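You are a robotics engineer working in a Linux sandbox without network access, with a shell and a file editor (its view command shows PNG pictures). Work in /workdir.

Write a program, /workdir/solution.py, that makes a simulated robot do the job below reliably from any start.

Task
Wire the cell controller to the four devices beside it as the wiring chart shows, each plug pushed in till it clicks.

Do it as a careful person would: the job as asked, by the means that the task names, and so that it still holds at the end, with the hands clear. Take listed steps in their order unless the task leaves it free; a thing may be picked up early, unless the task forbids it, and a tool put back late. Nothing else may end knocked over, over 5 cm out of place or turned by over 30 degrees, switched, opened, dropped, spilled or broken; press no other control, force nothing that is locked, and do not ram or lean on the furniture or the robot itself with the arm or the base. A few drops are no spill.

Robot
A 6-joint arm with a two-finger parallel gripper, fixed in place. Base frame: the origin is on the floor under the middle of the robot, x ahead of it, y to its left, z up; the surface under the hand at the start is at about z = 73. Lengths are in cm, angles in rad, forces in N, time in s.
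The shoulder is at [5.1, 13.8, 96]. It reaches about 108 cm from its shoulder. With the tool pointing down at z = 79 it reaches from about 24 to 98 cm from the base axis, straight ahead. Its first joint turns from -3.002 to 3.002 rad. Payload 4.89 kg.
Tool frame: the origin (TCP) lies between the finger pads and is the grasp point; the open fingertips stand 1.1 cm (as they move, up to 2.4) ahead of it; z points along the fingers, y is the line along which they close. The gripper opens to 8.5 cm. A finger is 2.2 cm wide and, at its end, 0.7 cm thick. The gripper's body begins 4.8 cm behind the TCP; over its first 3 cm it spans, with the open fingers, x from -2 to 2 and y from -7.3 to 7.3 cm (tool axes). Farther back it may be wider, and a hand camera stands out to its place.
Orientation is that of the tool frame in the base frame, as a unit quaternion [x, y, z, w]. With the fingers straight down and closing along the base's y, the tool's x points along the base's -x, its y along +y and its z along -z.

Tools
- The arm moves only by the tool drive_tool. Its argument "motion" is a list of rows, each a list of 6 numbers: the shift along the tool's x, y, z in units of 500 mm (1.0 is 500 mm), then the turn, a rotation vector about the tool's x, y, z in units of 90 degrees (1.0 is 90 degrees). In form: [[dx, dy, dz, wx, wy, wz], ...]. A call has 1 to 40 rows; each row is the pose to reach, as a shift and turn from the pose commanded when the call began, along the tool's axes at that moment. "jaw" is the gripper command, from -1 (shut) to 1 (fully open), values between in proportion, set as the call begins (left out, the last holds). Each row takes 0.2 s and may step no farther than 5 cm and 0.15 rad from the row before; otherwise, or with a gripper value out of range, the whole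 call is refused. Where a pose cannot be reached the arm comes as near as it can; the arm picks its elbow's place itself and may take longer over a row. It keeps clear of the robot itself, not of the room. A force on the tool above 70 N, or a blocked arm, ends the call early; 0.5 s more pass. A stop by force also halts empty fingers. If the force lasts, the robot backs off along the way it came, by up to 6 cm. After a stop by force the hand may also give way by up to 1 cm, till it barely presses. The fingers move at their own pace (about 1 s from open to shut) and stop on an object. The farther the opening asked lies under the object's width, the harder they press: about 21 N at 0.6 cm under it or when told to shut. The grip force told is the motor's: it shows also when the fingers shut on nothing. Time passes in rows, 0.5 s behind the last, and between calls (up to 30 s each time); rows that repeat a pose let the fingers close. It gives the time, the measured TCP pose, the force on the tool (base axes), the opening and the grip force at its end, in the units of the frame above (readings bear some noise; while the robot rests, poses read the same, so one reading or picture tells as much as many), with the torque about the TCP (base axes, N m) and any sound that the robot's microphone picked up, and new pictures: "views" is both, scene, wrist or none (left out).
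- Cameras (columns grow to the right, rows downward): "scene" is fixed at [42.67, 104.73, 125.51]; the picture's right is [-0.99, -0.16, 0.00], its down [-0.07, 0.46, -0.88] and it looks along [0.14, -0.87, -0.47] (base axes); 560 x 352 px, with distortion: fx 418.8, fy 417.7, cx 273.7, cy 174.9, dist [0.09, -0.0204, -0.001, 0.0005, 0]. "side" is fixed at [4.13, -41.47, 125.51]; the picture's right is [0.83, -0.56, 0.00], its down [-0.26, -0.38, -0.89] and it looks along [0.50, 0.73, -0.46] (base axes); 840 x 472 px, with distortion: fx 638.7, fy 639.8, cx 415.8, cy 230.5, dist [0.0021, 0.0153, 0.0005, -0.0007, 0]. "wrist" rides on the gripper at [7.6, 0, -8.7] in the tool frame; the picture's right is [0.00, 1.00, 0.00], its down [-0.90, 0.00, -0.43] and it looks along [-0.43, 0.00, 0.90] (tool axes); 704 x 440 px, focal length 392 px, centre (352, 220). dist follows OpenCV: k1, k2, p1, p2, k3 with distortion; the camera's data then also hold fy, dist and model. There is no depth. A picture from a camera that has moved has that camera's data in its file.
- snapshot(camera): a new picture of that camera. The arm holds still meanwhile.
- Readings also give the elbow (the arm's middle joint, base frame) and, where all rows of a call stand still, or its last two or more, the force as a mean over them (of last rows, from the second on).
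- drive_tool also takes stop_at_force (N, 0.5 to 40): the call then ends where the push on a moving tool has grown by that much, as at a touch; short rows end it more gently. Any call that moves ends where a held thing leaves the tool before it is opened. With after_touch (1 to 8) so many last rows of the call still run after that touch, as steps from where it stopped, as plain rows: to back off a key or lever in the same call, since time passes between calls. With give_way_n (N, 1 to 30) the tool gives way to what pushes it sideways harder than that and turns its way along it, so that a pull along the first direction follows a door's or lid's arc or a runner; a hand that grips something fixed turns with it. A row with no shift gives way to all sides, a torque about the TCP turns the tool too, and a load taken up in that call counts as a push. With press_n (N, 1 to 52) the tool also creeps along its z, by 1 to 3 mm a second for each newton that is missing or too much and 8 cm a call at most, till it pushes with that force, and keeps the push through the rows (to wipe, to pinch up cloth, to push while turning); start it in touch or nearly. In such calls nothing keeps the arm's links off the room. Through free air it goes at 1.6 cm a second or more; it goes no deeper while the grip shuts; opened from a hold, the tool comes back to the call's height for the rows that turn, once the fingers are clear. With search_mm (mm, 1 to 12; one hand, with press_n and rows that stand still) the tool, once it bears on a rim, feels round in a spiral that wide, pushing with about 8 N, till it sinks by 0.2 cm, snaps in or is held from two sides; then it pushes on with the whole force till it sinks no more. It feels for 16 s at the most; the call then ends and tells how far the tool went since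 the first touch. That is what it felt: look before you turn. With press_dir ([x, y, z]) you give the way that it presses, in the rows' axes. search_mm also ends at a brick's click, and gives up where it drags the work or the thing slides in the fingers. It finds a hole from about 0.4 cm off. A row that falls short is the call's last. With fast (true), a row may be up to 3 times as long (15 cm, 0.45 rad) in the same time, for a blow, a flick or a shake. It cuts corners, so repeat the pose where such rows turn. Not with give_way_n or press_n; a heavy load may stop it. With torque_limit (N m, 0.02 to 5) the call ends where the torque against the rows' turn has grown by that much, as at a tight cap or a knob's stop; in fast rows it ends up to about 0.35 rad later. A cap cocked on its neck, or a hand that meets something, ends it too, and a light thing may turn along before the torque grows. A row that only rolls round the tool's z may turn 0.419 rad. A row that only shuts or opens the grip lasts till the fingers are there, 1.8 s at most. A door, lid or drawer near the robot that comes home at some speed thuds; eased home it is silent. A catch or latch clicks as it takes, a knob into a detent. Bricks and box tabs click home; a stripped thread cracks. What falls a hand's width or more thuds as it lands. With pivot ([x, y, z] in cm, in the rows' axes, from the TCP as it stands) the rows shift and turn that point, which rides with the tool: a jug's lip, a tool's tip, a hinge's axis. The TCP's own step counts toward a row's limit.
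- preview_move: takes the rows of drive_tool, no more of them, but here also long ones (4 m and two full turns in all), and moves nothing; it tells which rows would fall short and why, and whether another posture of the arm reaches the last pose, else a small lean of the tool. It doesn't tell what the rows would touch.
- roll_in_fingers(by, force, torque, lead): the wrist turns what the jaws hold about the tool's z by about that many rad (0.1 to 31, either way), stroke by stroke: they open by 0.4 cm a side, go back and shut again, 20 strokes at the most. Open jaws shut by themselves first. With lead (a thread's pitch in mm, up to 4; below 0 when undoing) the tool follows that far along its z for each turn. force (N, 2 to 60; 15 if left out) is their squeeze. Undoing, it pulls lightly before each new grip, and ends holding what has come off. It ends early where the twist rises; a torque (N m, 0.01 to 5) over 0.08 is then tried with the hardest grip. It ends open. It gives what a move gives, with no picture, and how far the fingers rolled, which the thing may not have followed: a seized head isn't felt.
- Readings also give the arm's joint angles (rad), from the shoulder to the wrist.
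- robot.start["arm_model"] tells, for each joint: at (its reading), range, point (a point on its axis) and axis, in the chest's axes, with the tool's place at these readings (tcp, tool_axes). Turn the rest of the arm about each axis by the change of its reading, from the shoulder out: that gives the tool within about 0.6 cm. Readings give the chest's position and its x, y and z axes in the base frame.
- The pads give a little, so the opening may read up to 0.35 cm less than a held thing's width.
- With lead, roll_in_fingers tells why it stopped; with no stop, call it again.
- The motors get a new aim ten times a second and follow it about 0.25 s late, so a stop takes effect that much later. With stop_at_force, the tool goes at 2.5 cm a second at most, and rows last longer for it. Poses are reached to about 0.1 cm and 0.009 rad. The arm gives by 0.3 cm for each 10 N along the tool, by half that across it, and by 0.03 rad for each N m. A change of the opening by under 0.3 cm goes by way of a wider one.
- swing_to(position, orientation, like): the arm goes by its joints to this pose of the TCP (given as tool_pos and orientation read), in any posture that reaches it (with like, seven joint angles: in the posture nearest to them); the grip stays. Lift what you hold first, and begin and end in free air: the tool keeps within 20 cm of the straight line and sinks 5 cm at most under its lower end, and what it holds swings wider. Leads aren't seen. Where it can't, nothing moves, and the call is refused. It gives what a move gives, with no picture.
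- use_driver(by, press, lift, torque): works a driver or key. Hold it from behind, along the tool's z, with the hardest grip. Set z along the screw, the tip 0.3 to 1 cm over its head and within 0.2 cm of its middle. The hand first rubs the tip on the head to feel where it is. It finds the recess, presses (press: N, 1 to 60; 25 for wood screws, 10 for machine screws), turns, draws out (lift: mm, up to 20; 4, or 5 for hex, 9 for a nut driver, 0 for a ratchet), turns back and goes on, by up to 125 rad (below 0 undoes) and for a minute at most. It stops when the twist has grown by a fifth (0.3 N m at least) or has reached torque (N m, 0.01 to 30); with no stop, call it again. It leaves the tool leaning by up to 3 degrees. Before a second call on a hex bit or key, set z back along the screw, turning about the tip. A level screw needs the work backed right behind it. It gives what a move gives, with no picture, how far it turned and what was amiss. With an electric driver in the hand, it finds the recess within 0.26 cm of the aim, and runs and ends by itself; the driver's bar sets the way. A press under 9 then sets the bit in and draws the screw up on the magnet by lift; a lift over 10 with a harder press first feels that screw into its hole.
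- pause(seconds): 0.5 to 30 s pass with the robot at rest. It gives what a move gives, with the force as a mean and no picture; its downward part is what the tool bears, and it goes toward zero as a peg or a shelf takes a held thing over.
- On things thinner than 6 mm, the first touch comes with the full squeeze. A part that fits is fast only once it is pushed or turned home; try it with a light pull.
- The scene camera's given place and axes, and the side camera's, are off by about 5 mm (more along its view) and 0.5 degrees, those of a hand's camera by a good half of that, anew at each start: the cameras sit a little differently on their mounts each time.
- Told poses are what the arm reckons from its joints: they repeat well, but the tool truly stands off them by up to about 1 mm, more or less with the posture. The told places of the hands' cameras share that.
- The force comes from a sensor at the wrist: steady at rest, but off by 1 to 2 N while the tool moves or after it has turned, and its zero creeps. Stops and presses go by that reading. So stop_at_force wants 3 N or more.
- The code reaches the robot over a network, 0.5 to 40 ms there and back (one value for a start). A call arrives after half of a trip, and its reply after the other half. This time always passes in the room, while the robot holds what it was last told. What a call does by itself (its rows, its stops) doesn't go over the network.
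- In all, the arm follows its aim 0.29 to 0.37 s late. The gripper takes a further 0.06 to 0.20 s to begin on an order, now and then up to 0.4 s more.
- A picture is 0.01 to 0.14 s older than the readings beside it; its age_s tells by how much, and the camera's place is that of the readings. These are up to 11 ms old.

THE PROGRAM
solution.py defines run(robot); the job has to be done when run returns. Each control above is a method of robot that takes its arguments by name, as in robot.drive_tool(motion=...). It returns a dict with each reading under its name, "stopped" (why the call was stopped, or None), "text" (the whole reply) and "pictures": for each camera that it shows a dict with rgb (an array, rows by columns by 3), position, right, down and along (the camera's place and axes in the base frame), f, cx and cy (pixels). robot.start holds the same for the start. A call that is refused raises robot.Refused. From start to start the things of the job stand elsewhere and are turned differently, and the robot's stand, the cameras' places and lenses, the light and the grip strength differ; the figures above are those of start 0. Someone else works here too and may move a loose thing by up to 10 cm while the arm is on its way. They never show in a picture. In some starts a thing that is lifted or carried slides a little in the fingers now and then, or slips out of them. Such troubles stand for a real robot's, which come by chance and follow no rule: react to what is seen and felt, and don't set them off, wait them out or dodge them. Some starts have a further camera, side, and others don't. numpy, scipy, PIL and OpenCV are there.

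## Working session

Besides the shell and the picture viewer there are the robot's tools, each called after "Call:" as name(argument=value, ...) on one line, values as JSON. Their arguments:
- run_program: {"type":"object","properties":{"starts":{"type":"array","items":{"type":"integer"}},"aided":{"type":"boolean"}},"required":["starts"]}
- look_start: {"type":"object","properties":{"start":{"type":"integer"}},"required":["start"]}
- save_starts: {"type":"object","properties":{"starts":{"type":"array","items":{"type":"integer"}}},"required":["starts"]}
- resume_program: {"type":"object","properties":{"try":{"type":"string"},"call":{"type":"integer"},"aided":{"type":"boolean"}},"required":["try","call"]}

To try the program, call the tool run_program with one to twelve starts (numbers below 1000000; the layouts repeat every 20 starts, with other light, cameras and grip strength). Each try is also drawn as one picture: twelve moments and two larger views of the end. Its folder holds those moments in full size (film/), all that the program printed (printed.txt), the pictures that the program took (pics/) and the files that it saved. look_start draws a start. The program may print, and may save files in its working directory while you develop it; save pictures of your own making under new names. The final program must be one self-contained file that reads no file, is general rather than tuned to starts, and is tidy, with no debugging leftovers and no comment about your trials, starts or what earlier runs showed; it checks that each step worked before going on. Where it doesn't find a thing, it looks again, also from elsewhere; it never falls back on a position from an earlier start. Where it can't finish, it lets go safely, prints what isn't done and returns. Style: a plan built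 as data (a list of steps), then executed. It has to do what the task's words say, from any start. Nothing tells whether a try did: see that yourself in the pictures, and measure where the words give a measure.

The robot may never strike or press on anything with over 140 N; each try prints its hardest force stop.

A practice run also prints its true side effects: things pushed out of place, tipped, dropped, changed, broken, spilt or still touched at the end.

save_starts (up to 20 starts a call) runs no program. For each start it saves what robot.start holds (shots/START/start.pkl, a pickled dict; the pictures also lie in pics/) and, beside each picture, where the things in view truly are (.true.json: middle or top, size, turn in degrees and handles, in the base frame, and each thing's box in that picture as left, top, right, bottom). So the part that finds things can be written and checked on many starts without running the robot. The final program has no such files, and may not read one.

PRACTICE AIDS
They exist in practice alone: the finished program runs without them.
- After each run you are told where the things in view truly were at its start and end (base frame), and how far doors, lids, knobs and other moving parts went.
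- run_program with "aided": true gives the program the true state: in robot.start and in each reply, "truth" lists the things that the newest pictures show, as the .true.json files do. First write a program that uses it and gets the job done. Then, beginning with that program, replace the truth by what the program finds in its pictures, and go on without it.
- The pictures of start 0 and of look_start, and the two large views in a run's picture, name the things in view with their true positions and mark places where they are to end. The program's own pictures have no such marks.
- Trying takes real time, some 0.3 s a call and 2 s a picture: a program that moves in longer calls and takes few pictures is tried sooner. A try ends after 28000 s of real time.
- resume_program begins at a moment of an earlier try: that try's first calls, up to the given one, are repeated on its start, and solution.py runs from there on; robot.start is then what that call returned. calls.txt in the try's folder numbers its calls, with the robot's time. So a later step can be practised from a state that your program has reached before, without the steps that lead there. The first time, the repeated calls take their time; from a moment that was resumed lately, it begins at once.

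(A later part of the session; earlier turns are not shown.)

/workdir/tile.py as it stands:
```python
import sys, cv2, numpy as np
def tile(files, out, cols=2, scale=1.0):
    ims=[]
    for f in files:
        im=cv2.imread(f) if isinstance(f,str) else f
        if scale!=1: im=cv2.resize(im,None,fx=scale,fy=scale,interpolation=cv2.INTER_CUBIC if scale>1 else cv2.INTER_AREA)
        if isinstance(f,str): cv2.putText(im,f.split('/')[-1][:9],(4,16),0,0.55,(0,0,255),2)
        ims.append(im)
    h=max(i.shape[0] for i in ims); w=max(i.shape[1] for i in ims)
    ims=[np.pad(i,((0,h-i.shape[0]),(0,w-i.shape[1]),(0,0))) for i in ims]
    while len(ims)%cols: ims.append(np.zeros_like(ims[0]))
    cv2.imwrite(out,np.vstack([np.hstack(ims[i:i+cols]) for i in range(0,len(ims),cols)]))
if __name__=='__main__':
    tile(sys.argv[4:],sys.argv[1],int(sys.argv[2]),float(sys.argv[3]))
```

```bash
cd /workdir; grep -v -- '-----' runs/007_start0/printed.txt | tr -s ' ' | sed 's/ None//' | cut -c1-90 | grep -v "^blue pu"; echo; grep -vE -- '-----|push|pull' runs/007_start9/printed.txt | tr -s ' ' | sed 's/ None//' | cut -c1-90
```

```text
black 0 0 [-0.26 -0.01 -0.02] [ 0.32 0.01 -0.08] [-1.9 -1. -2.8]
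black 0 0.08 [-0.33 0.04 0.14] [ 0.26 0.01 -0.1 ] [-2.7 1.2 -2.8]
black 0 0.16 [-0.35 0.03 0.16] [ 0.29 -0. -0.09] [-2.6 2. -4.4]
black 0 0.24 [-0.26 -0.09 0.23] [0.02 0.01 0.21] [-12. -1.5 2.2]
black 0 -0.08 [-0.31 0.07 -0.15] [ 0.27 0. -0.08] [-2.3 0.8 -2. ]
black 0 -0.16 [-0.28 0.02 -0.11] [ 0.33 0. -0.11] [-0.8 1.4 0.3]
black 0.08 0.04 [-0.34 -0.01 0.05] [ 0.31 0.02 -0.1 ] [-3.1 -2.9 -1.8]
black 0.16 0.04 [-0.21 0.14 -0.02] [-0. 0.22 0.09] [-8.6 -1.4 1.2]
black -0.08 0.04 [-0.31 -0.05 0.08] [ 0.25 0.03 -0.1 ] [-2.6 2.4 -2.2]
black -0.16 0.04 [-0.39 -0.09 0.03] [ 0.31 -0.04 -0.09] [-3.5 3.9 -0.8]
black push 0.3 [ 0.23 -0.01 -0.07] [-2.4 -0.4 -3.2]
black push 0.45 [ 0.36 -0. -0.07] [-3.2 -0.6 -2.2]
black push 0.6 [ 0.43 0.02 -0.06] [-5. -0.6 -1.3]
black push 0.75 [ 0.65 -0.01 -0.11] [-3.7 -1. -1.9]
black push 0.9 [ 0.7 0.02 -0.09] [-6.2 -1. -2.8]
black push 1.05 [ 0.83 0.01 -0.08] [-8.4 -1.6 -1. ]
black push 1.2 [ 0.9 0.03 -0.07] [-10.7 -2.1 -0.7]
black push 1.35 [ 0.97 0.02 -0.07] [-14. -2.8 -0.7]
black push 1.5 [ 1.24 -0. -0.08] [-11.3 -0.5 -1.6] snap
black push 1.65 [ 1.33 0.01 -0.1 ] [-12.6 -2.6 -0.9]
black push 1.8 [ 1.34 0. -0.09] [-16.3 -2.8 0. ]
black push 1.95 [ 1.34 0.01 -0.08] [-22.3 -1.5 1.1]
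black push 2.1 [ 1.35 -0.01 -0.1 ] [-24. -2. 1.3]
black pull 1.4 [ 1.36 0. -0.13] [-3.6 0.4 -4.6]
black pull 1.25 [ 1.35 0. -0.13] [-1.1 0.6 -6. ]
black pull 1.1 [ 1.36 -0. -0.14] [ 5.2 -1.2 -7.6]
black pull 0.95 [ 1.36 0.02 -0.14] [ 7.8 -0.8 -7.9]
black pull 0.8 [ 1.18 -0.01 -0.14] [ 8.8 0.4 -7.7]
black pull 0.65 [ 1.05 0. -0.16] [ 9.2 -0.1 -7.7]
black pull 0.5 [ 0.74 -0. -0.11] [ 3.3 -1. -5.8]
black pull 0.35 [ 0.54 0.02 -0.11] [ 3.7 -1.2 -5.7]
black pull 0.2 [ 0.27 0.03 -0.07] [ 1.5 -2.2 -5.2] pop
black pull 0.05 [0.02 0.1 0.06] [-1.5 -0.4 -1.8]
black pull -0.1 [-0.07 0.08 0.08] [0.2 0.2 0.2]
black pull -0.25 [-0.2 0.06 0.07] [0.1 0.2 0.2]
black again [ 1.33 0.01 -0.09] [-14.7 -0.2 -2.9] snap
red 0 0 [-0.27 0.07 0.02] [ 0.24 0.03 -0.11] [-4.2 1. -0.3]
red 0 0.08 [-0.3 -0.01 0.04] [ 0.24 0.02 -0.06] [-4.4 1.9 -1.5]
red 0 0.16 [-0.33 0.02 0.19] [ 0.22 -0.03 0.03] [-4.1 1.5 -0.8]
red 0 0.24 [-0.35 -0.09 0.23] [0.28 0.01 0.13] [-5.2 -1.4 -0.6]
red 0 -0.08 [-0.28 0.04 -0.09] [ 0.19 0.03 -0.07] [-6.5 -0.5 1.7]
red 0 -0.16 [-0.26 0.05 -0.2 ] [ 0.25 -0.02 -0.1 ] [-4.3 0.2 2.5]
red 0.08 0.04 [-0.34 -0.02 0.01] [ 0.28 0.04 -0.01] [-4.8 -3.6 -0.2]
red 0.16 0.04 [-0.3 0.26 0.1 ] [ 0.29 0.06 -0.01] [-6.2 -2.4 1.6]
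red -0.08 0.04 [-0.26 -0.13 -0.01] [0.24 0. 0.02] [-3.8 1.6 -0.6]
red -0.16 0.04 [-0.32 -0.14 0.13] [ 0.29 -0. 0. ] [-4.6 3.6 0.8]
red push 0.3 [0.2 0.02 0.03] [-3.2 -0.5 -1. ]
red push 0.45 [0.32 0.02 0.02] [-4.9 -0.8 0.9]
red push 0.6 [0.36 0.03 0.02] [-5.9 -1.2 1.3]
red push 0.75 [ 0.45 -0.01 0.02] [-8.8 0.8 1.9]
red push 0.9 [0.51 0.02 0.03] [-10.7 0.4 2.3]
red push 1.05 [0.72 0.01 0.01] [-9.6 -0.4 1.5]
red push 1.2 [0.9 0.02 0. ] [-9.7 -0.2 1.7] snap
red push 1.35 [0.92 0.02 0. ] [-12.7 -0.5 2.5]
red push 1.5 [0.92 0.02 0.01] [-18.8 -1.6 3.7]
red push 1.65 [0.92 0.03 0.01] [-21.8 -2.4 4.2]
red pull 0.9 [ 0.92 0.03 -0.02] [-0.6 0.4 -0.4]
red pull 0.75 [ 0.92 0.02 -0.02] [ 2.7 0.8 -2.6]
red pull 0.6 [ 0.92 0.02 -0.03] [ 8. 2. -4.3]
red pull 0.45 [ 0.87 0.02 -0.04] [ 9.1 0.4 -4.2]
red pull 0.3 [ 0.7 0. -0.01] [ 9.1 0.2 -4. ]
red pull 0.15 [ 0.33 0.02 -0.01] [ 3.4 -0.1 -2.5]
red pull -0.0 [ 0.02 0.03 -0. ] [0.3 1.3 0.2] pop
red pull -0.15 [-0.17 -0.06 0.11] [ 0.3 0.4 -0.1]
red again [0.96 0.03 0. ] [-14.4 -2.2 2. ] snap
blue 0 0 [-0.29 -0.02 0.01] [ 0.3 0.02 -0.03] [-3.6 -1.4 -0.2]
blue 0 0.08 [-0.28 0.04 0.05] [0.33 0.03 0.03] [-3.1 -0.2 -1.7]
blue 0 0.16 [-0.28 0.01 0.13] [0.29 0. 0.12] [-3.1 0.3 -1.9]
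blue 0 0.24 [-0.39 0.04 0.31] [ 0.29 -0.02 0.13] [-3. 1.1 -0.7]
blue 0 -0.08 [-0.23 0.02 -0.05] [ 0.18 -0.04 -0.04] [-6.4 -0.5 2.2]
blue 0 -0.16 [-0.34 -0.03 -0.16] [ 0.07 -0.03 -0.25] [-11. -1.1 1.6]
blue 0.08 0.04 [-0.27 0.03 -0.03] [0.34 0.04 0.08] [-3.3 -1.1 1.2]
blue 0.16 0.04 [-0.3 0.15 0.08] [0.01 0.24 0.04] [-10.8 -1.5 1.2]
blue -0.08 0.04 [-0.27 0.01 0.01] [ 0.24 -0.04 0.09] [-3.2 3.4 0.5]
blue -0.16 0.04 [-0.33 -0.23 0.07] [ 0.29 -0.04 0.07] [-3.3 2.1 2.1]
blue again [ 1.26 0. -0.01] [-17.5 0.5 1.4] snap

black 0 0 [-0.33 -0.02 0.03] [ 0.38 -0.01 -0.02] [-1.1 -1.3 -0.8]
black 0 0.08 [-0.25 -0.02 0.08] [0.27 0.01 0.01] [-0.6 -0.6 -0.4]
black 0 0.16 [-0.37 0.04 0.12] [ 0.37 -0.02 -0.02] [-2.7 0.5 -3.4]
black 0 0.24 [-0.27 -0.01 0.2 ] [ 0.16 -0. 0.24] [-6.8 -0.6 1. ]
black 0 -0.08 [-0.27 -0.03 -0.03] [ 0.3 -0. -0.05] [-0.6 -1.8 0.1]
black 0 -0.16 [-0.34 0.04 -0.14] [ 0.28 0.01 -0.13] [-3.9 -0.8 1. ]
black 0.08 0.04 [-0.26 0.04 0.03] [ 0.22 0.12 -0.04] [-2.4 -1.1 0.4]
black 0.16 0.04 [-0.31 0.15 0.01] [0.23 0.15 0. ] [-4.3 -1.9 -1. ]
black -0.08 0.04 [-0.34 -0.03 0.08] [ 0.39 -0.03 -0.02] [-2.2 2. -1.2]
black -0.16 0.04 [-0.3 -0.15 0.01] [ 0.29 -0.08 -0.02] [-3.2 1.2 -0.8]
black again [ 1.58 0.01 -0.05] [-9.6 -1.5 0.3] snap
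red 0 0 [-0.28 -0.03 -0.03] [ 0.25 -0.01 -0.04] [-2.9 -1.1 -1.6]
red 0 0.08 [-0.34 0.03 0.16] [ 0.3 -0.01 -0.01] [-4.2 0.1 -1. ]
red 0 0.16 [-0.29 0.03 0.08] [ 0.29 -0.04 0.11] [-3.8 -0.9 -1.4]
red 0 0.24 [-0.32 0.01 0.31] [ 0.33 -0.03 0.16] [-4.7 -0.1 0.2]
red 0 -0.08 [-0.32 -0. -0.07] [ 0.23 -0.02 -0.05] [-7.7 0.8 1.9]
red 0 -0.16 [-0.22 -0.03 -0.16] [ 0.16 0.03 -0.15] [-7.7 -0.9 1.9]
red 0.08 0.04 [-0.29 0.08 0.03] [ 0.27 -0.02 0.11] [-2.8 -2.8 2.4]
red 0.16 0.04 [-0.29 0.17 0.01] [ 0.3 -0.02 0.07] [-3. -3.6 2. ]
red -0.08 0.04 [-0.29 -0.11 0.06] [ 0.25 -0.04 0.1 ] [-3.4 1.3 2.8]
red -0.16 0.04 [-0.38 -0.17 0. ] [ 0.3 -0.05 0.08] [-4.2 2.1 1.1]
red again [ 1.05 -0.03 0.01] [-10.9 -2.3 0.2] snap
blue 0 0 [-0.37 0.01 0. ] [ 0.35 -0. -0.02] [-2.9 0.9 -0.4]
blue 0 0.08 [-0.27 -0.04 0.06] [ 0.34 -0. -0.02] [-2.9 0.3 -2.1]
blue 0 0.16 [-0.28 -0.03 0.22] [0.29 0.06 0.06] [-3.1 -1.7 -1.1]
blue 0 0.24 [-0.28 0.1 0.25] [ 0.33 -0.03 0.13] [-2.5 0.7 -2.5]
blue 0 -0.08 [-0.33 -0.08 -0.1 ] [ 0.27 0.01 -0.04] [-5.1 -0. 2.3]
blue 0 -0.16 [-0.25 0.04 -0.14] [ 0.19 -0.01 -0.2 ] [-4.8 -0.4 2. ]
blue 0.08 0.04 [-0.36 -0.01 -0.02] [0.32 0.07 0.01] [-2.7 -1.4 -1.4]
blue 0.16 0.04 [-0.29 0.17 0.04] [0.08 0.21 0. ] [-9.3 -0.7 1.6]
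blue -0.08 0.04 [-0.22 0.02 0.02] [ 0.24 -0.08 0.02] [-1.7 1.7 -0.4]
blue -0.16 0.04 [-0.42 -0.19 0.06] [ 0.09 -0.17 -0.01] [-9.2 -0.4 1.1]
blue again [ 1.37 0.06 -0.01] [-10.6 -0.7 -1. ] snap
```

```bash
cd /workdir && ls && cat build.sh && cat src/00_head.py src/10_view.py src/15_arm.py
```

```text
build.sh
colstat.py
dev.py
exp_aided.py
exp_base.py
exp_cap.py
exp_log.py
exp_survey.py
main.py
mont.py
pics
runs
shots
show.py
solution.py
src
start0
tile.py
v
#!/bin/bash
# build.sh [extra files]: concatenates src into main.py, and main.py + extras into solution.py
cd /workdir; cat src/*.py > main.py; cat main.py "$@" > solution.py
"""Wire the cell controller to the four devices beside it, as the wiring chart shows.

Lengths are in cm, angles in rad, forces in N. The row frame has its origin on the table under the
middle of the controller's face, x into the faces, y to the left and z up. A plug's frame has its
origin in the middle of the body and x toward the tip.
"""
import itertools
from dataclasses import dataclass, field

import cv2
import numpy as np
from scipy.optimize import least_squares
from scipy.spatial.transform import Rotation

# The wiring chart: lead, controller port, device, socket of that device.
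CHART = [
    ("blue", "1", "code reader", "DATA"),
    ("green", "2", "shaker driver", "DATA"),
    ("red", "3", "shaker driver", "POWER"),
    ("orange", "4", "valve block", "POWER"),
    ("black", "5", "valve block", "VENT"),
    ("purple", "6", "valve block", "CLAMP"),
    ("yellow", "7", "door monitor", "SIGNAL"),
]

# The housings from left to right: width, depth, height, socket pitch, sockets from left to right.
HOUSINGS = {
    "code reader": (6.8, 7.0, 7.0, 0.0, {"DATA": "data"}),
    "shaker driver": (10.8, 7.0, 6.5, 4.4, {"POWER": "power", "DATA": "data"}),
    "controller": (25.6, 7.0, 8.0, 3.4, {"1": "data", "2": "data", "3": "power", "4": "power",
                                         "5": "signal", "6": "signal", "7": "signal"}),
    "valve block": (12.8, 7.0, 6.5, 3.8, {"POWER": "power", "CLAMP": "signal", "VENT": "signal"}),
    "door monitor": (6.8, 7.0, 7.0, 0.0, {"SIGNAL": "signal"}),
}
TABLE_Z = 73.0          # first guess; the sockets give the real height
SOCKET_HEIGHT = 2.8
BEZEL_RADIUS = 0.9
HOLE = {"data": (0.63, 0.43), "power": (0.31, 0.31), "signal": (0.21, 0.21)}   # half sizes

BODY = np.array([1.4, 0.8, 0.7])        # half sizes of a plug's body
RELIEF = 0.9                            # length of the strain relief behind it
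TIP = {"data": 1.3, "power": 0.9, "signal": 1.4}
KIND = {lead: HOUSINGS["controller"][4][port] for lead, port, _, _ in CHART}

UP = np.array([0.0, 0.0, 1.0])
deg = np.radians


class Trouble(Exception):
    """A step did not work."""


def turn(axis, angle):
    return Rotation.from_euler(axis, angle).as_matrix()


def rotation(vector):
    return Rotation.from_rotvec(vector).as_matrix()


def rotvec(matrix):
    return Rotation.from_matrix(matrix).as_rotvec()


def unit(v):
    return v / (np.linalg.norm(v, axis=-1, keepdims=True) + 1e-12)


def wrap(angle):
    return (angle + np.pi) % (2 * np.pi) - np.pi


def heading(yaw):
    return np.array([np.cos(yaw), np.sin(yaw), 0.0])


def hand(yaw, tilt):
    """Tool axes with the fingers down and leaning toward the heading yaw; the camera trails."""
    return turn("z", yaw) @ turn("y", -tilt) @ np.diag([-1.0, 1.0, -1.0])


# ---------------------------------------------------------------- pictures

TABLE_RGB = np.array([105.0, 140.0, 138.0])
HUES = {"red": (-22, 14), "orange": (14, 42), "yellow": (42, 75), "green": (105, 155),
        "blue": (205, 245), "purple": (252, 300)}


class View:
    """One picture with its camera. `mount` corrects a told camera pose by a shift and a turn."""

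    def __init__(self, picture, mount=None, opening=None):
        self.rgb = np.asarray(picture["rgb"])
        self.told_position = np.array(picture["position"], float)
        self.told_axes = Rotation.from_matrix(
            np.stack([picture[k] for k in ("right", "down", "along")], 1)).as_matrix()
        self.focal = np.array([picture["f"], picture.get("fy", picture["f"])], float)
        self.centre = np.array([picture["cx"], picture["cy"]], float)
        self.dist = np.array(picture["dist"], float) if "dist" in picture else None
        self.opening = opening
        self.set_mount(np.zeros(6) if mount is None else mount)
        self._colours = None

    def set_mount(self, mount):
        self.position = self.told_position + self.told_axes @ mount[:3]
        self.axes = self.told_axes @ rotation(mount[3:])

    def depth(self, points):
        return (points - self.position) @ self.axes[:, 2]

    def project(self, points):
        """Pixels of points; the lens distortion of the fixed cameras is left out."""
        q = (np.asarray(points) - self.position) @ self.axes
        return q[..., :2] / np.maximum(q[..., 2:], 1e-3) * self.focal + self.centre

    def ray(self, pixel):
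        xy = (np.asarray(pixel, float) - self.centre) / self.focal
        if self.dist is not None:
            xy = cv2.undistortPoints(xy.reshape(-1, 1, 2), np.eye(3), self.dist).reshape(xy.shape)
        return np.concatenate([xy, np.ones_like(xy[..., :1])], -1) @ self.axes.T

    def hit(self, pixel, point, normal=UP):
        """Where the rays through pixels meet a plane."""
        ray = self.ray(pixel)
        return self.position + ray * (((point - self.position) @ normal) / (ray @ normal))[..., None]

    def sample(self, image, points, outside=0):
        uv = self.project(points).astype(np.float32)
        return cv2.remap(image, uv[..., 0], uv[..., 1], cv2.INTER_LINEAR,
                         borderMode=cv2.BORDER_CONSTANT, borderValue=outside)

    def inside(self, points, margin=0):
        uv = self.project(points)
        size = np.array(self.rgb.shape[1::-1])
        return np.all((uv >= margin) & (uv <= size - 1 - margin), -1)

    def colours(self):
        """Masks of the table and of the leads' colours, with the table as the white balance."""
        if self._colours is None:
            rgb = cv2.GaussianBlur(self.rgb.astype(np.float32), (0, 0), 0.7)
            hue, sat, val = cv2.split(cv2.cvtColor(rgb, cv2.COLOR_RGB2HSV))
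            teal = (hue > 145) & (hue < 203) & (sat > 0.12) & (sat < 0.5) & (val > 40)
            if teal.sum() > 500:
                gain = TABLE_RGB / np.median(rgb[teal], 0)
                rgb = rgb * (gain / gain.mean()).astype(np.float32) ** 0.7
                hue, sat, val = cv2.split(cv2.cvtColor(rgb, cv2.COLOR_RGB2HSV))
            vivid = (sat > 0.3) & (sat * val > 25)
            masks = {name: vivid & ((hue - low) % 360 < high - low) for name, (low, high) in HUES.items()}
            masks["table"] = (hue > 155) & (hue < 203) & (sat > 0.12) & (sat < 0.55)
            self._colours = masks
        return self._colours


# ---------------------------------------------------------------- arm

CAMERA_IN_TOOL = np.array([7.6, 0.0, -8.7])
CAMERA_LEAN = np.arctan2(0.431, 0.902)
WIDE_OPEN = 8.5


class Arm:
    """Absolute moves on top of drive_tool, whose rows count from the commanded pose."""

    def __init__(self, robot):
        self.robot = robot
        self.reply = robot.start
        self.mount = np.zeros(6)
        self.aim, self.aim_axes = self.position, self.axes
        model = robot.start["arm_model"]
        point, axis = np.array(model["point"]), np.array(model["axis"])
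        tcp, along = np.array(model["tcp"]), np.array(model["tool_axes"])[2]
        wrist = point[6] + along * ((point[5] - point[6]) @ along)
        self.shoulder = np.array(robot.start["chest position"]) + point[0]
        self.hand_length = np.linalg.norm(tcp - wrist)
        self.wrist_length = np.linalg.norm(wrist - point[5])
        self.side_step = (point[5] - point[0]) @ axis[1]
        self.arm_length = sum(np.linalg.norm(np.cross(point[b] - point[a], axis[1])) for a, b in ((1, 3), (3, 4)))

    @property
    def position(self):
        return np.array(self.reply["tool_pos"], float)

    @property
    def axes(self):
        return Rotation.from_quat(self.reply["orientation"]).as_matrix()

    @property
    def force(self):
        return np.array(self.reply.get("mean force", self.reply["contact_force"]), float)

    @property
    def opening(self):
        return self.reply["grip_width"]

    def reaches(self, position, axes):
        """Whether the pose leaves the elbow bent and the wrist clear of the robot's foot."""
        wrist = position - self.hand_length * axes[:, 2] - self.shoulder
        out = np.hypot(*wrist[:2])
        if out < self.side_step + 12:
            return False
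        across = heading(np.arctan2(wrist[1], wrist[0]) - np.arcsin(self.side_step / out) + np.pi / 2)
        forearm_end = wrist - self.side_step * across - self.wrist_length * unit(np.cross(axes[:, 2], across))
        return np.linalg.norm(forearm_end) < self.arm_length - 1.3

    def move(self, *poses, step=4.0, rest=0, opening=None, **options):
        """Straight lines through poses (position, axes), `rest` rows of standing still at the end."""
        path, (p0, r0) = [], (self.aim, self.aim_axes)
        for p1, r1 in poses:
            swing = rotvec(r0.T @ r1)
            count = int(max(np.linalg.norm(p1 - p0) / step, np.linalg.norm(swing) / min(0.13, 0.06 * step))) + 1
            path += [(p0 + (p1 - p0) * k / count, r0 @ rotation(swing * k / count)) for k in range(1, count + 1)]
            p0, r0 = p1, r1
        path += [(p0, r0)] * (rest if path else max(rest, 1))
        if opening is not None:
            options["jaw"] = float(np.clip(2 * opening / WIDE_OPEN - 1, -1, 1))
        views = options.pop("views", "none")
        while path:
            part, path = path[:40], path[40:]
            rows = [[*(self.aim_axes.T @ (p - self.aim) / 50), *(rotvec(self.aim_axes.T @ r) / (np.pi / 2))]
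                    for p, r in part]
            self.reply = self.robot.drive_tool(motion=[[float(v) for v in row] for row in rows],
                                               views="none" if path else views, **options)
            self.aim, self.aim_axes = part[-1]
            if self.reply["stopped"]:
                self.aim, self.aim_axes = self.position, self.axes
                return False
        if rest >= 2 and np.linalg.norm(self.force) < 3.5:
            self.aim, self.aim_axes = self.position, self.axes
        return True

    def shift(self, by, **options):
        return self.move((self.aim + by, self.aim_axes), **options)

    def look(self, *poses, **options):
        """Goes through the poses, comes to rest and gives the wrist camera's view."""
        self.move(*poses, rest=2, views="wrist", **options)
        if "wrist" not in self.reply.get("pictures", {}):
            self.reply = {**self.reply, "pictures": self.robot.snapshot(camera="wrist")["pictures"]}
        return View(self.reply["pictures"]["wrist"], self.mount, self.opening)

    def viewpoint(self, target, yaw, tilt, distance, lean=0.0):
        """The pose whose camera sees the target from that distance, `lean` above the picture's middle.
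        The hand is tilted further where the arm would not reach."""
        while True:
            axes = hand(yaw, tilt)
            angle = tilt + CAMERA_LEAN - lean
            sight = np.sin(angle) * heading(yaw) - np.cos(angle) * UP
            position = target - distance * sight - axes @ CAMERA_IN_TOOL
            if self.reaches(position, axes) or tilt > deg(40):
                return position, axes
            tilt += deg(2)
```

```bash
cd /workdir && cat src/20_coarse.py src/25_row.py && cat exp_log.py exp_aided.py dev.py show.py
```

```text
def guess_rows(view):
    """Rough places of the row, best first, from the blue valve block and the yellow door monitor
    beside it: (score, middle of the valve block's face on the table, yaw)."""
    masks = view.colours()

    def blobs(mask, least, most):
        mask = cv2.morphologyEx(mask.astype(np.uint8), cv2.MORPH_CLOSE, np.ones((3, 3), np.uint8))
        mask = cv2.morphologyEx(mask, cv2.MORPH_OPEN, np.ones((7, 7), np.uint8))
        count, labels, stats, centres = cv2.connectedComponentsWithStats(mask)
        for k in range(1, count):
            place = view.hit(centres[k], UP * (TABLE_Z + 3.6))
            depth = view.depth(place)
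            area = stats[k, cv2.CC_STAT_AREA] * (depth / view.focal[0]) ** 2
            if 10 < depth < 200 and least < area < most and np.hypot(*place[:2]) < 125:
                blob = (labels == k).astype(np.uint8)
                ring = cv2.dilate(blob, np.ones((15, 15), np.uint8)) > cv2.dilate(blob, np.ones((5, 5), np.uint8))
                yield place, area, masks["table"][ring].mean()

    guesses = []
    for (blue, blue_area, blue_table), (yellow, yellow_area, yellow_table) in itertools.product(
            blobs(masks["blue"], 25, 220), list(blobs(masks["yellow"], 20, 150))):
        left = blue - yellow
        yaw = np.arctan2(-left[0], left[1])
        if 9 < np.linalg.norm(left) < 19 and heading(yaw) @ blue > 0:
            face = blue - 3.3 * heading(yaw)
            score = (blue_table + yellow_table) * min(blue_area / 100, 1) * min(yellow_area / 65, 1)
            guesses.append((score, np.array([face[0], face[1], TABLE_Z]), yaw))
    return sorted(guesses, key=lambda g: -g[0])


# ---------------------------------------------------------------- the row of housings

@dataclass
class Row:
    origin: np.ndarray
    yaw: float
    offsets: dict       # housing -> y of its middle

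    @property
    def axes(self):
        return turn("z", self.yaw)

    def world(self, local):
        return np.asarray(local, float) @ self.axes.T + self.origin

    def local(self, world):
        return (np.asarray(world, float) - self.origin) @ self.axes

    def socket(self, housing, name):
        return self.world([0.0, self.offsets[housing] + socket_offsets(housing)[name], SOCKET_HEIGHT])

    def sockets(self):
        return [(housing, name) for housing in self.offsets for name in HOUSINGS[housing][4]]


def socket_offsets(housing):
    pitch, names = HOUSINGS[housing][3:]
    return {name: pitch * ((len(names) - 1) / 2 - k) for k, name in enumerate(names)}


def socket_layers(u, v, kind, blur):
    """What a socket's picture is made of, over the plane of its face: hole, bezel and its outline."""
    radius = np.hypot(u, v)
    a, b = HOLE[kind]
    hole = np.maximum(np.abs(u) - a, np.abs(v) - b) if kind == "data" else radius - a
    return np.stack([0.5 - 0.5 * np.tanh(hole / blur),
                     0.5 - 0.5 * np.tanh((radius - BEZEL_RADIUS) / blur),
                     np.exp(-((radius - BEZEL_RADIUS) / (1.3 * blur)) ** 2)], -1)


def spot_sockets(view, middle, yaw):
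    """Sockets on a face that lies roughly through `middle`: (point, kind, score)."""
    scale, reach = 11, 13
    left = heading(yaw + np.pi / 2)
    u, v = np.meshgrid(np.arange(-45, 45, 1 / scale), np.arange(-8, 8, 1 / scale))
    points = middle + u[..., None] * left + v[..., None] * UP
    face = view.sample(view.rgb.astype(np.float32), points)
    ku, kv = np.meshgrid(*[np.arange(-reach, reach + 1) / scale] * 2)
    window = np.hypot(ku, kv) < 1.2

    def weigh(image, weights):
        kernel = np.zeros(window.shape, np.float32)
        kernel[window] = weights
        return cv2.filter2D(image, -1, kernel)

    mean = weigh(face, 1 / window.sum())
    spread = (weigh(face ** 2, 1.0) - window.sum() * mean ** 2).sum(-1) + 40 * window.sum()
    scores = []
    for kind in HOLE:
        layers = socket_layers(ku[window], kv[window], kind, 0.09)
        basis, mix = np.linalg.qr(layers - layers.mean(0))
        parts = np.stack([weigh(face, b) for b in basis.T], -1)
        hole = (parts @ np.linalg.inv(mix)[0]).mean(-1)
        scores.append(np.where(hole < -0.25 * mean.mean(-1), (parts ** 2).sum((-1, -2)) / spread, 0))
    best = np.max(scores, 0).astype(np.float32) * view.inside(points, 14)
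    peaks = (best > 0.55) & (best == cv2.dilate(best, np.ones((21, 21), np.uint8)))
    return [(view.hit(view.project(points[i, j]), UP * (TABLE_Z + SOCKET_HEIGHT)),
             list(HOLE)[np.argmax([s[i, j] for s in scores])], best[i, j]) for i, j in zip(*np.nonzero(peaks))]


def match_row(spots, valve, yaw):
    """Lays the housings' socket patterns on spotted sockets, outward from the valve block."""
    if len(spots) < 8:
        return None
    points = np.array([s[0] for s in spots])
    kinds = np.array([s[1] for s in spots])
    best = None
    for a, b in itertools.combinations(points, 2):
        left = unit(b - a) * np.sign((b - a) @ heading(yaw + np.pi / 2))
        if np.linalg.norm(b - a) < 10 or left @ heading(yaw + np.pi / 2) < np.cos(deg(20)):
            continue
        off = np.abs((points - a) @ np.cross(left, UP))
        support = np.sum(np.clip(1 - (off / 0.8) ** 2, 0, 1) * [s[2] for s in spots])
        if best is None or support > best[0]:
            best = support, a, left, off < 0.8
    if best is None:
        return None
    _, anchor, left, on_line = best
    along, kinds = (points[on_line] - anchor) @ left, kinds[on_line]

    def place(housing, low, high):
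        places = np.arange(low, high, 0.05)
        fits = np.array([np.max(np.exp(-((places[:, None] + offset - along) / 0.45) ** 2)
                                * np.where(kinds == HOUSINGS[housing][4][name], 1.0, 0.6), 1)
                         for name, offset in socket_offsets(housing).items()]).mean(0)
        return places[np.argmax(fits)] if fits.max() > 0.55 else None

    start = (valve - anchor) @ left
    offsets = {"valve block": place("valve block", start - 9, start + 9)}
    for housing, beside, side in (("door monitor", "valve block", -1), ("controller", "valve block", 1),
                                  ("shaker driver", "controller", 1), ("code reader", "shaker driver", 1)):
        if offsets[beside] is None:
            return None
        touching = offsets[beside] + side * (HOUSINGS[housing][0] + HOUSINGS[beside][0]) / 2
        offsets[housing] = place(housing, *sorted((touching, touching + side * 9)))
    if None in offsets.values():
        return None
    origin = anchor + offsets["controller"] * left - SOCKET_HEIGHT * UP
    return Row(origin, np.arctan2(-left[0], left[1]), {h: offsets[h] - offsets["controller"] for h in HOUSINGS})


def centre_socket(view, point, yaw, kind, hidden=None, reach=0.6):
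    """The pixel of the socket's middle near `point`, or None if no socket shows there."""
    if not view.inside(point, 1.0 * view.focal[0] / view.depth(point)):
        return None
    size = view.depth(point) / view.focal[0]
    span = int((1.3 + reach) / size)
    pixels = np.stack(np.meshgrid(*[np.arange(-span, span + 1)] * 2), -1).reshape(-1, 2)
    pixels = pixels + np.round(view.project(point)).astype(int)
    pixels = pixels[np.all((pixels >= 0) & (pixels < view.rgb.shape[1::-1]), 1)]
    if hidden is not None:
        pixels = pixels[~hidden[pixels[:, 1], pixels[:, 0]]]
    frame = np.stack([heading(yaw + np.pi / 2), UP], 1)
    plane = (view.hit(pixels, point, heading(yaw)) - point) @ frame
    colour = view.rgb[pixels[:, 1], pixels[:, 0]].astype(float)

    def solve(x, chosen):
        u, v = (plane[chosen] - x[:2]).T
        layers = np.c_[socket_layers(u, v, kind, abs(x[2]) + 0.01), np.ones(len(u)), u, v]
        weights = np.linalg.lstsq(layers, colour[chosen], rcond=None)[0]
        return layers @ weights - colour[chosen], weights

    def around(x):
        return np.linalg.norm(plane - x[:2], axis=1) < 1.15

    def misfit(x):
        chosen = around(x)
        if chosen.sum() < 0.5 / size ** 2:
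            return 1.0
        rest, weights = solve(x, chosen)
        return np.sum(rest ** 2) / (np.sum(colour[chosen].var(0) + 20) * chosen.sum()) if weights[0].sum() < 0 else 1.0

    grid = np.arange(-reach, reach + 0.01, 0.2)
    x = min((np.array([u, v, 0.14]) for u in grid for v in grid), key=misfit)
    if misfit(x) > 0.7:
        return None
    for _ in range(2):
        chosen = around(x)
        x = least_squares(lambda x: solve(x, chosen)[0].ravel(), x, x_scale=0.05, max_nfev=12).x
    return view.project(point + frame @ x[:2]) if misfit(x) < 0.2 and np.abs(x[:2]).max() < reach + 0.2 else None


def adjust_row(row, views, reach):
    """Fits the row and the camera's true place on its mount to the sockets in the views.
    Gives the row, the mount and how many good sightings each housing has."""
    sightings = []
    for view in views:
        for housing, name in row.sockets():
            pixel = centre_socket(view, row.socket(housing, name), row.yaw, HOUSINGS[housing][4][name], reach=reach)
            if pixel is not None:
                sightings.append((view, housing, name, pixel))
    devices = [h for h in HOUSINGS if h != "controller"]

    def unpack(x):
        return Row(x[6:9], x[9], {h: x[10 + devices.index(h)] if h in devices else 0.0 for h in HOUSINGS})

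    def errors(x):
        for view in views:
            view.set_mount(x[:6])
        trial = unpack(x)
        return np.array([view.project(trial.socket(h, n)) - pixel for view, h, n, pixel in sightings]).reshape(-1, 2)

    first = np.r_[np.zeros(6), row.origin[:2], TABLE_Z, row.yaw, [row.offsets[h] for h in devices]]
    doubt = np.r_[[0.2] * 3, [0.004] * 3, 5, 5, 0.15, 0.2, [5] * len(devices)]
    x = least_squares(lambda x: np.r_[errors(x).ravel() / 0.4, (x - first) / doubt], first,
                      x_scale=doubt, loss="soft_l1").x
    good = np.linalg.norm(errors(x), axis=1) < 2
    return unpack(x), x[:6], {h: sum(ok and s[1] == h for ok, s in zip(good, sightings)) for h in HOUSINGS}


import json, time
LOG = open("log.jsonl", "w")
class Spy:
    """dev only: logs every call, with the truth."""
    def __init__(s, robot):
        s.r = robot; s.start = robot.start; s.Refused = robot.Refused; s.n = 0; s.tag = ""; s.truth = []; s.t0 = time.time()
    def __getattr__(s, name):
        f = getattr(s.r, name)
        def call(**kw):
            r = f(**kw); s.n += 1
            if r.get("truth") is not None and r.get("pictures"): s.truth = r["truth"]
            rec = {k: v for k, v in r.items() if k not in ("pictures", "text") and not k.startswith(("chest", "joints allow", "elbow"))}
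            rec.update(n=s.n, call=name, tag=s.tag, real=round(time.time() - s.t0, 1), kw={k: (len(v) if k == "motion" else v) for k, v in kw.items()},
                       cams={c: [float(v) for v in p["position"]] for c, p in (r.get("pictures") or {}).items()})
            LOG.write(json.dumps(rec, default=lambda o: np.asarray(o).tolist()) + "\n"); LOG.flush()
            return r
        return call
    def note(s, **kw):
        LOG.write(json.dumps(dict(note=kw, n=s.n), default=lambda o: np.asarray(o).tolist()) + "\n"); LOG.flush()
def survey(arm, robot):
    guesses = sorted((g for p in robot.start["pictures"].values() for g in guess_rows(View(p))), key=lambda g: -g[0])
    _, valve, yaw = guesses[0]
    left = heading(yaw + np.pi / 2)
    spots = []; views = []
    for k, along in enumerate((8, 42)):
        middle = valve + along * left + SOCKET_HEIGHT * UP
        p, R = arm.viewpoint(middle, yaw, deg(20), 38)
        via = [(np.r_[p[:2], max(p[2], arm.aim[2])], R)] if k == 0 else []
        views.append(arm.look(*via, (p, R), opening=WIDE_OPEN))
        spots += spot_sockets(views[-1], middle, yaw)
    row = match_row(spots, valve, yaw)
    for y, yw, tilt, dist in [(row.offsets['code reader'] - 5, 25, 28, 22), (14, -20, 10, 22), (0, 0, 32, 20), (-14, 25, 10, 22), (row.offsets['door monitor'] + 5, -25, 28, 22)]:
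        views.append(arm.look(arm.viewpoint(row.world([0, y, SOCKET_HEIGHT]), row.yaw + deg(yw), deg(tilt), dist)))
    row, arm.mount, n = adjust_row(row, views, 0.8)
    return row

def run(robot):
    robot = Spy(robot)
    arm = Arm(robot)
    robot.tag = "survey"
    row = survey(arm, robot)
    robot.note(row=[row.origin, row.yaw, row.offsets], mount=arm.mount)
    def plugs(lead):
        T = robot.truth["things"] if isinstance(robot.truth, dict) else robot.truth
        out = []
        for t in T:
            if t["name"] == lead + " plug":
                yaw = deg(t.get("yaw", 0) + 90); c = np.array(t["centre"]) + heading(yaw) * (0.45 - TIP[KIND[lead]] / 2)
                if not (row.local(c)[0] > -1.7 and row.local(c)[2] > 2.3): out.append((c, yaw, t))
        return out
    home = dict(blue=20, green=24, red=10, black=0, orange=-9, yellow=-20, purple=-33)
    for lead, port, dev, name in CHART:
        where = row.world([-7, home[lead], 0.7])
        for sock in (("controller", port), (dev, name)):
            robot.tag = f"{lead} {sock[0]} over"
            S = row.socket(*sock)
            arm.look(arm.viewpoint(where, row.yaw, deg(-8), 27), opening=WIDE_OPEN)
            P = plugs(lead)
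            if not P:
                print(lead, "not seen"); continue
            side = 1 if (row.offsets[dev] > 0) != (sock[0] == "controller") else -1
            c, yaw, t = max(P, key=lambda q: side * row.local(q[0])[1])
            where = row.world(np.mean([row.local(q[0]) for q in P], 0))
            tilt = deg(14)
            while not (arm.reaches(S - 3 * heading(row.yaw) + 3 * UP, hand(row.yaw, tilt)) and arm.reaches(c + 5 * UP - heading(yaw), hand(yaw, tilt))): tilt += deg(2)
            R = hand(yaw, tilt)
            tip = c - 0.3 * heading(yaw); tip[2] = row.origin[2] + 0.2 + 1.1 * np.sin(tilt)
            tcp = tip - 2.4 * R[:, 2]
            robot.tag = f"{lead} {sock[0]} pre"
            arm.look((tcp + 5 * UP, R), opening=2.8)
            robot.tag = f"{lead} {sock[0]} down"
            ok = arm.move((tcp, R), step=1, stop_at_force=6)
            robot.tag = f"{lead} {sock[0]} shut"
            arm.look(opening=0)
            hold = R.T @ (c - arm.position)
            g = arm.opening
            R2 = hand(row.yaw, tilt)
            robot.tag = f"{lead} {sock[0]} held"
            loc = row.local(c); ly = row.local(S)[1]
            at = lambda x, y, z, R: (row.world([x, y, z]) - R @ hold, R)
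            arm.look(at(min(loc[0], -5), loc[1], 5.5, R), at(-10, ly, 5.5, R2), step=2)
            robot.tag = f"{lead} {sock[0]} front"
            x = -1.4 - TIP[KIND[lead]] - 0.5
            arm.move(at(x - 1, ly, 5.5, R2), step=2)
            arm.look(at(x - 1, ly, 2.8, R2), at(x, ly, 2.8, R2), step=1)
            robot.tag = f"{lead} {sock[0]} push"
            t0 = arm.reply["t"]
            arm.move(rest=3, press_n=15, press_dir=[float(v) for v in arm.aim_axes.T @ heading(row.yaw)], search_mm=4)
            r = arm.reply
            print(lead, sock[0][:4], "tilt", t.get("tilt"), ok, "g", g, r.get("heard"), r.get("the tool went since the first touch"), round(r["t"] - t0, 1), "front", row.local(arm.position + arm.axes @ hold)[0].round(2) + 1.4, str(r["stopped"])[:25])
            arm.aim, arm.aim_axes = arm.position, arm.axes
            robot.tag = f"{lead} {sock[0]} open"
            arm.move(opening=2.6)
            arm.shift(6 * UP - 1.5 * heading(row.yaw), step=2)
    robot.tag = "end"
    for y in (-20, 0, 22):
        arm.look(arm.viewpoint(row.world([-7, y, 0]), row.yaw, deg(-8), 30), opening=WIDE_OPEN)
    print("real", round(time.time() - robot.t0))
import json, cv2, numpy as np, glob
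def load(path):
    path=path.replace('.png','')
    d=json.load(open(path+'.json'))
    for k in ('position','right','down','along','dist'):
        if k in d: d[k]=np.array(d[k],float)
    d['rgb']=cv2.imread(path+'.png')[:,:,::-1].copy()
    return d
def proj(c,P):
    P=np.asarray(P,float); q=(P-c['position'])@np.stack([c['right'],c['down'],c['along']],1)
    return np.stack([c['f']*q[...,0]/q[...,2]+c['cx'],c['f']*q[...,1]/q[...,2]+c['cy']],-1)
def ray(c,uv):
    d=c['along']+(uv[0]-c['cx'])/c['f']*c['right']+(uv[1]-c['cy'])/c['f']*c['down']; return d/np.linalg.norm(d)
def tri(obs):
    A=np.zeros((3,3));b=np.zeros(3)
    for c,uv in obs:
        d=ray(c,uv);M=np.eye(3)-np.outer(d,d);A+=M;b+=M@c['position']
    X=np.linalg.solve(A,b); return X,[np.round(proj(c,X)-uv,1).tolist() for c,uv in obs]
def rect(c,o,u,v,w,h,s):
    a,b=np.meshgrid(np.arange(int(w*s))/s,np.arange(int(h*s))/s)
    P=np.array(o)+a[...,None]*np.array(u)+b[...,None]*np.array(v)
    m=proj(c,P).astype(np.float32)
    return cv2.remap(c['rgb'],m[...,0],m[...,1],cv2.INTER_CUBIC)
def runlog(run):
    """records of a run, each with .file for its wrist picture"""
    recs=[json.loads(l) for l in open(f'runs/{run}/log.jsonl')]
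    files=[(f[:-5],json.load(open(f))['position']) for f in sorted(glob.glob(f'runs/{run}/pics/*_wrist.json'))]
    i=0
    for r in recs:
        if 'wrist' in r.get('cams',{}):
            j=i
            while j<len(files) and np.abs(np.array(files[j][1])-r['cams']['wrist']).max()>1e-6: j+=1
            if j<len(files): r['file']=files[j][0]; i=j+1
    return recs
import sys,re
from dev import *
from tile import tile
run,pat=sys.argv[1],sys.argv[2]
cols=int(sys.argv[3]) if len(sys.argv)>3 else 3; sc=float(sys.argv[4]) if len(sys.argv)>4 else 0.7
ims=[]
for r in runlog(run):
    if 'file' in r and re.search(pat,f"{r['n']} {r['tag']}"):
        im=cv2.imread(r['file']+'.png'); im=cv2.resize(im,None,fx=sc,fy=sc,interpolation=cv2.INTER_AREA if sc<1 else cv2.INTER_CUBIC)
        cv2.putText(im,f"{r['n']} {r['tag']}",(4,16),0,0.5,(255,255,255),2); cv2.putText(im,f"{r['n']} {r['tag']}",(4,16),0,0.5,(0,0,0),1); ims.append(im)
tile(ims,'v/a.png',cols)
print(len(ims))
```

```bash
cd /workdir && python show.py 006_start0 "over|end" 4 0.56 && nproc && free -g | head -2
```

```text
17
2
               total        used        free      shared  buff/cache   available
Mem:               3           0           3           0           0           3
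```

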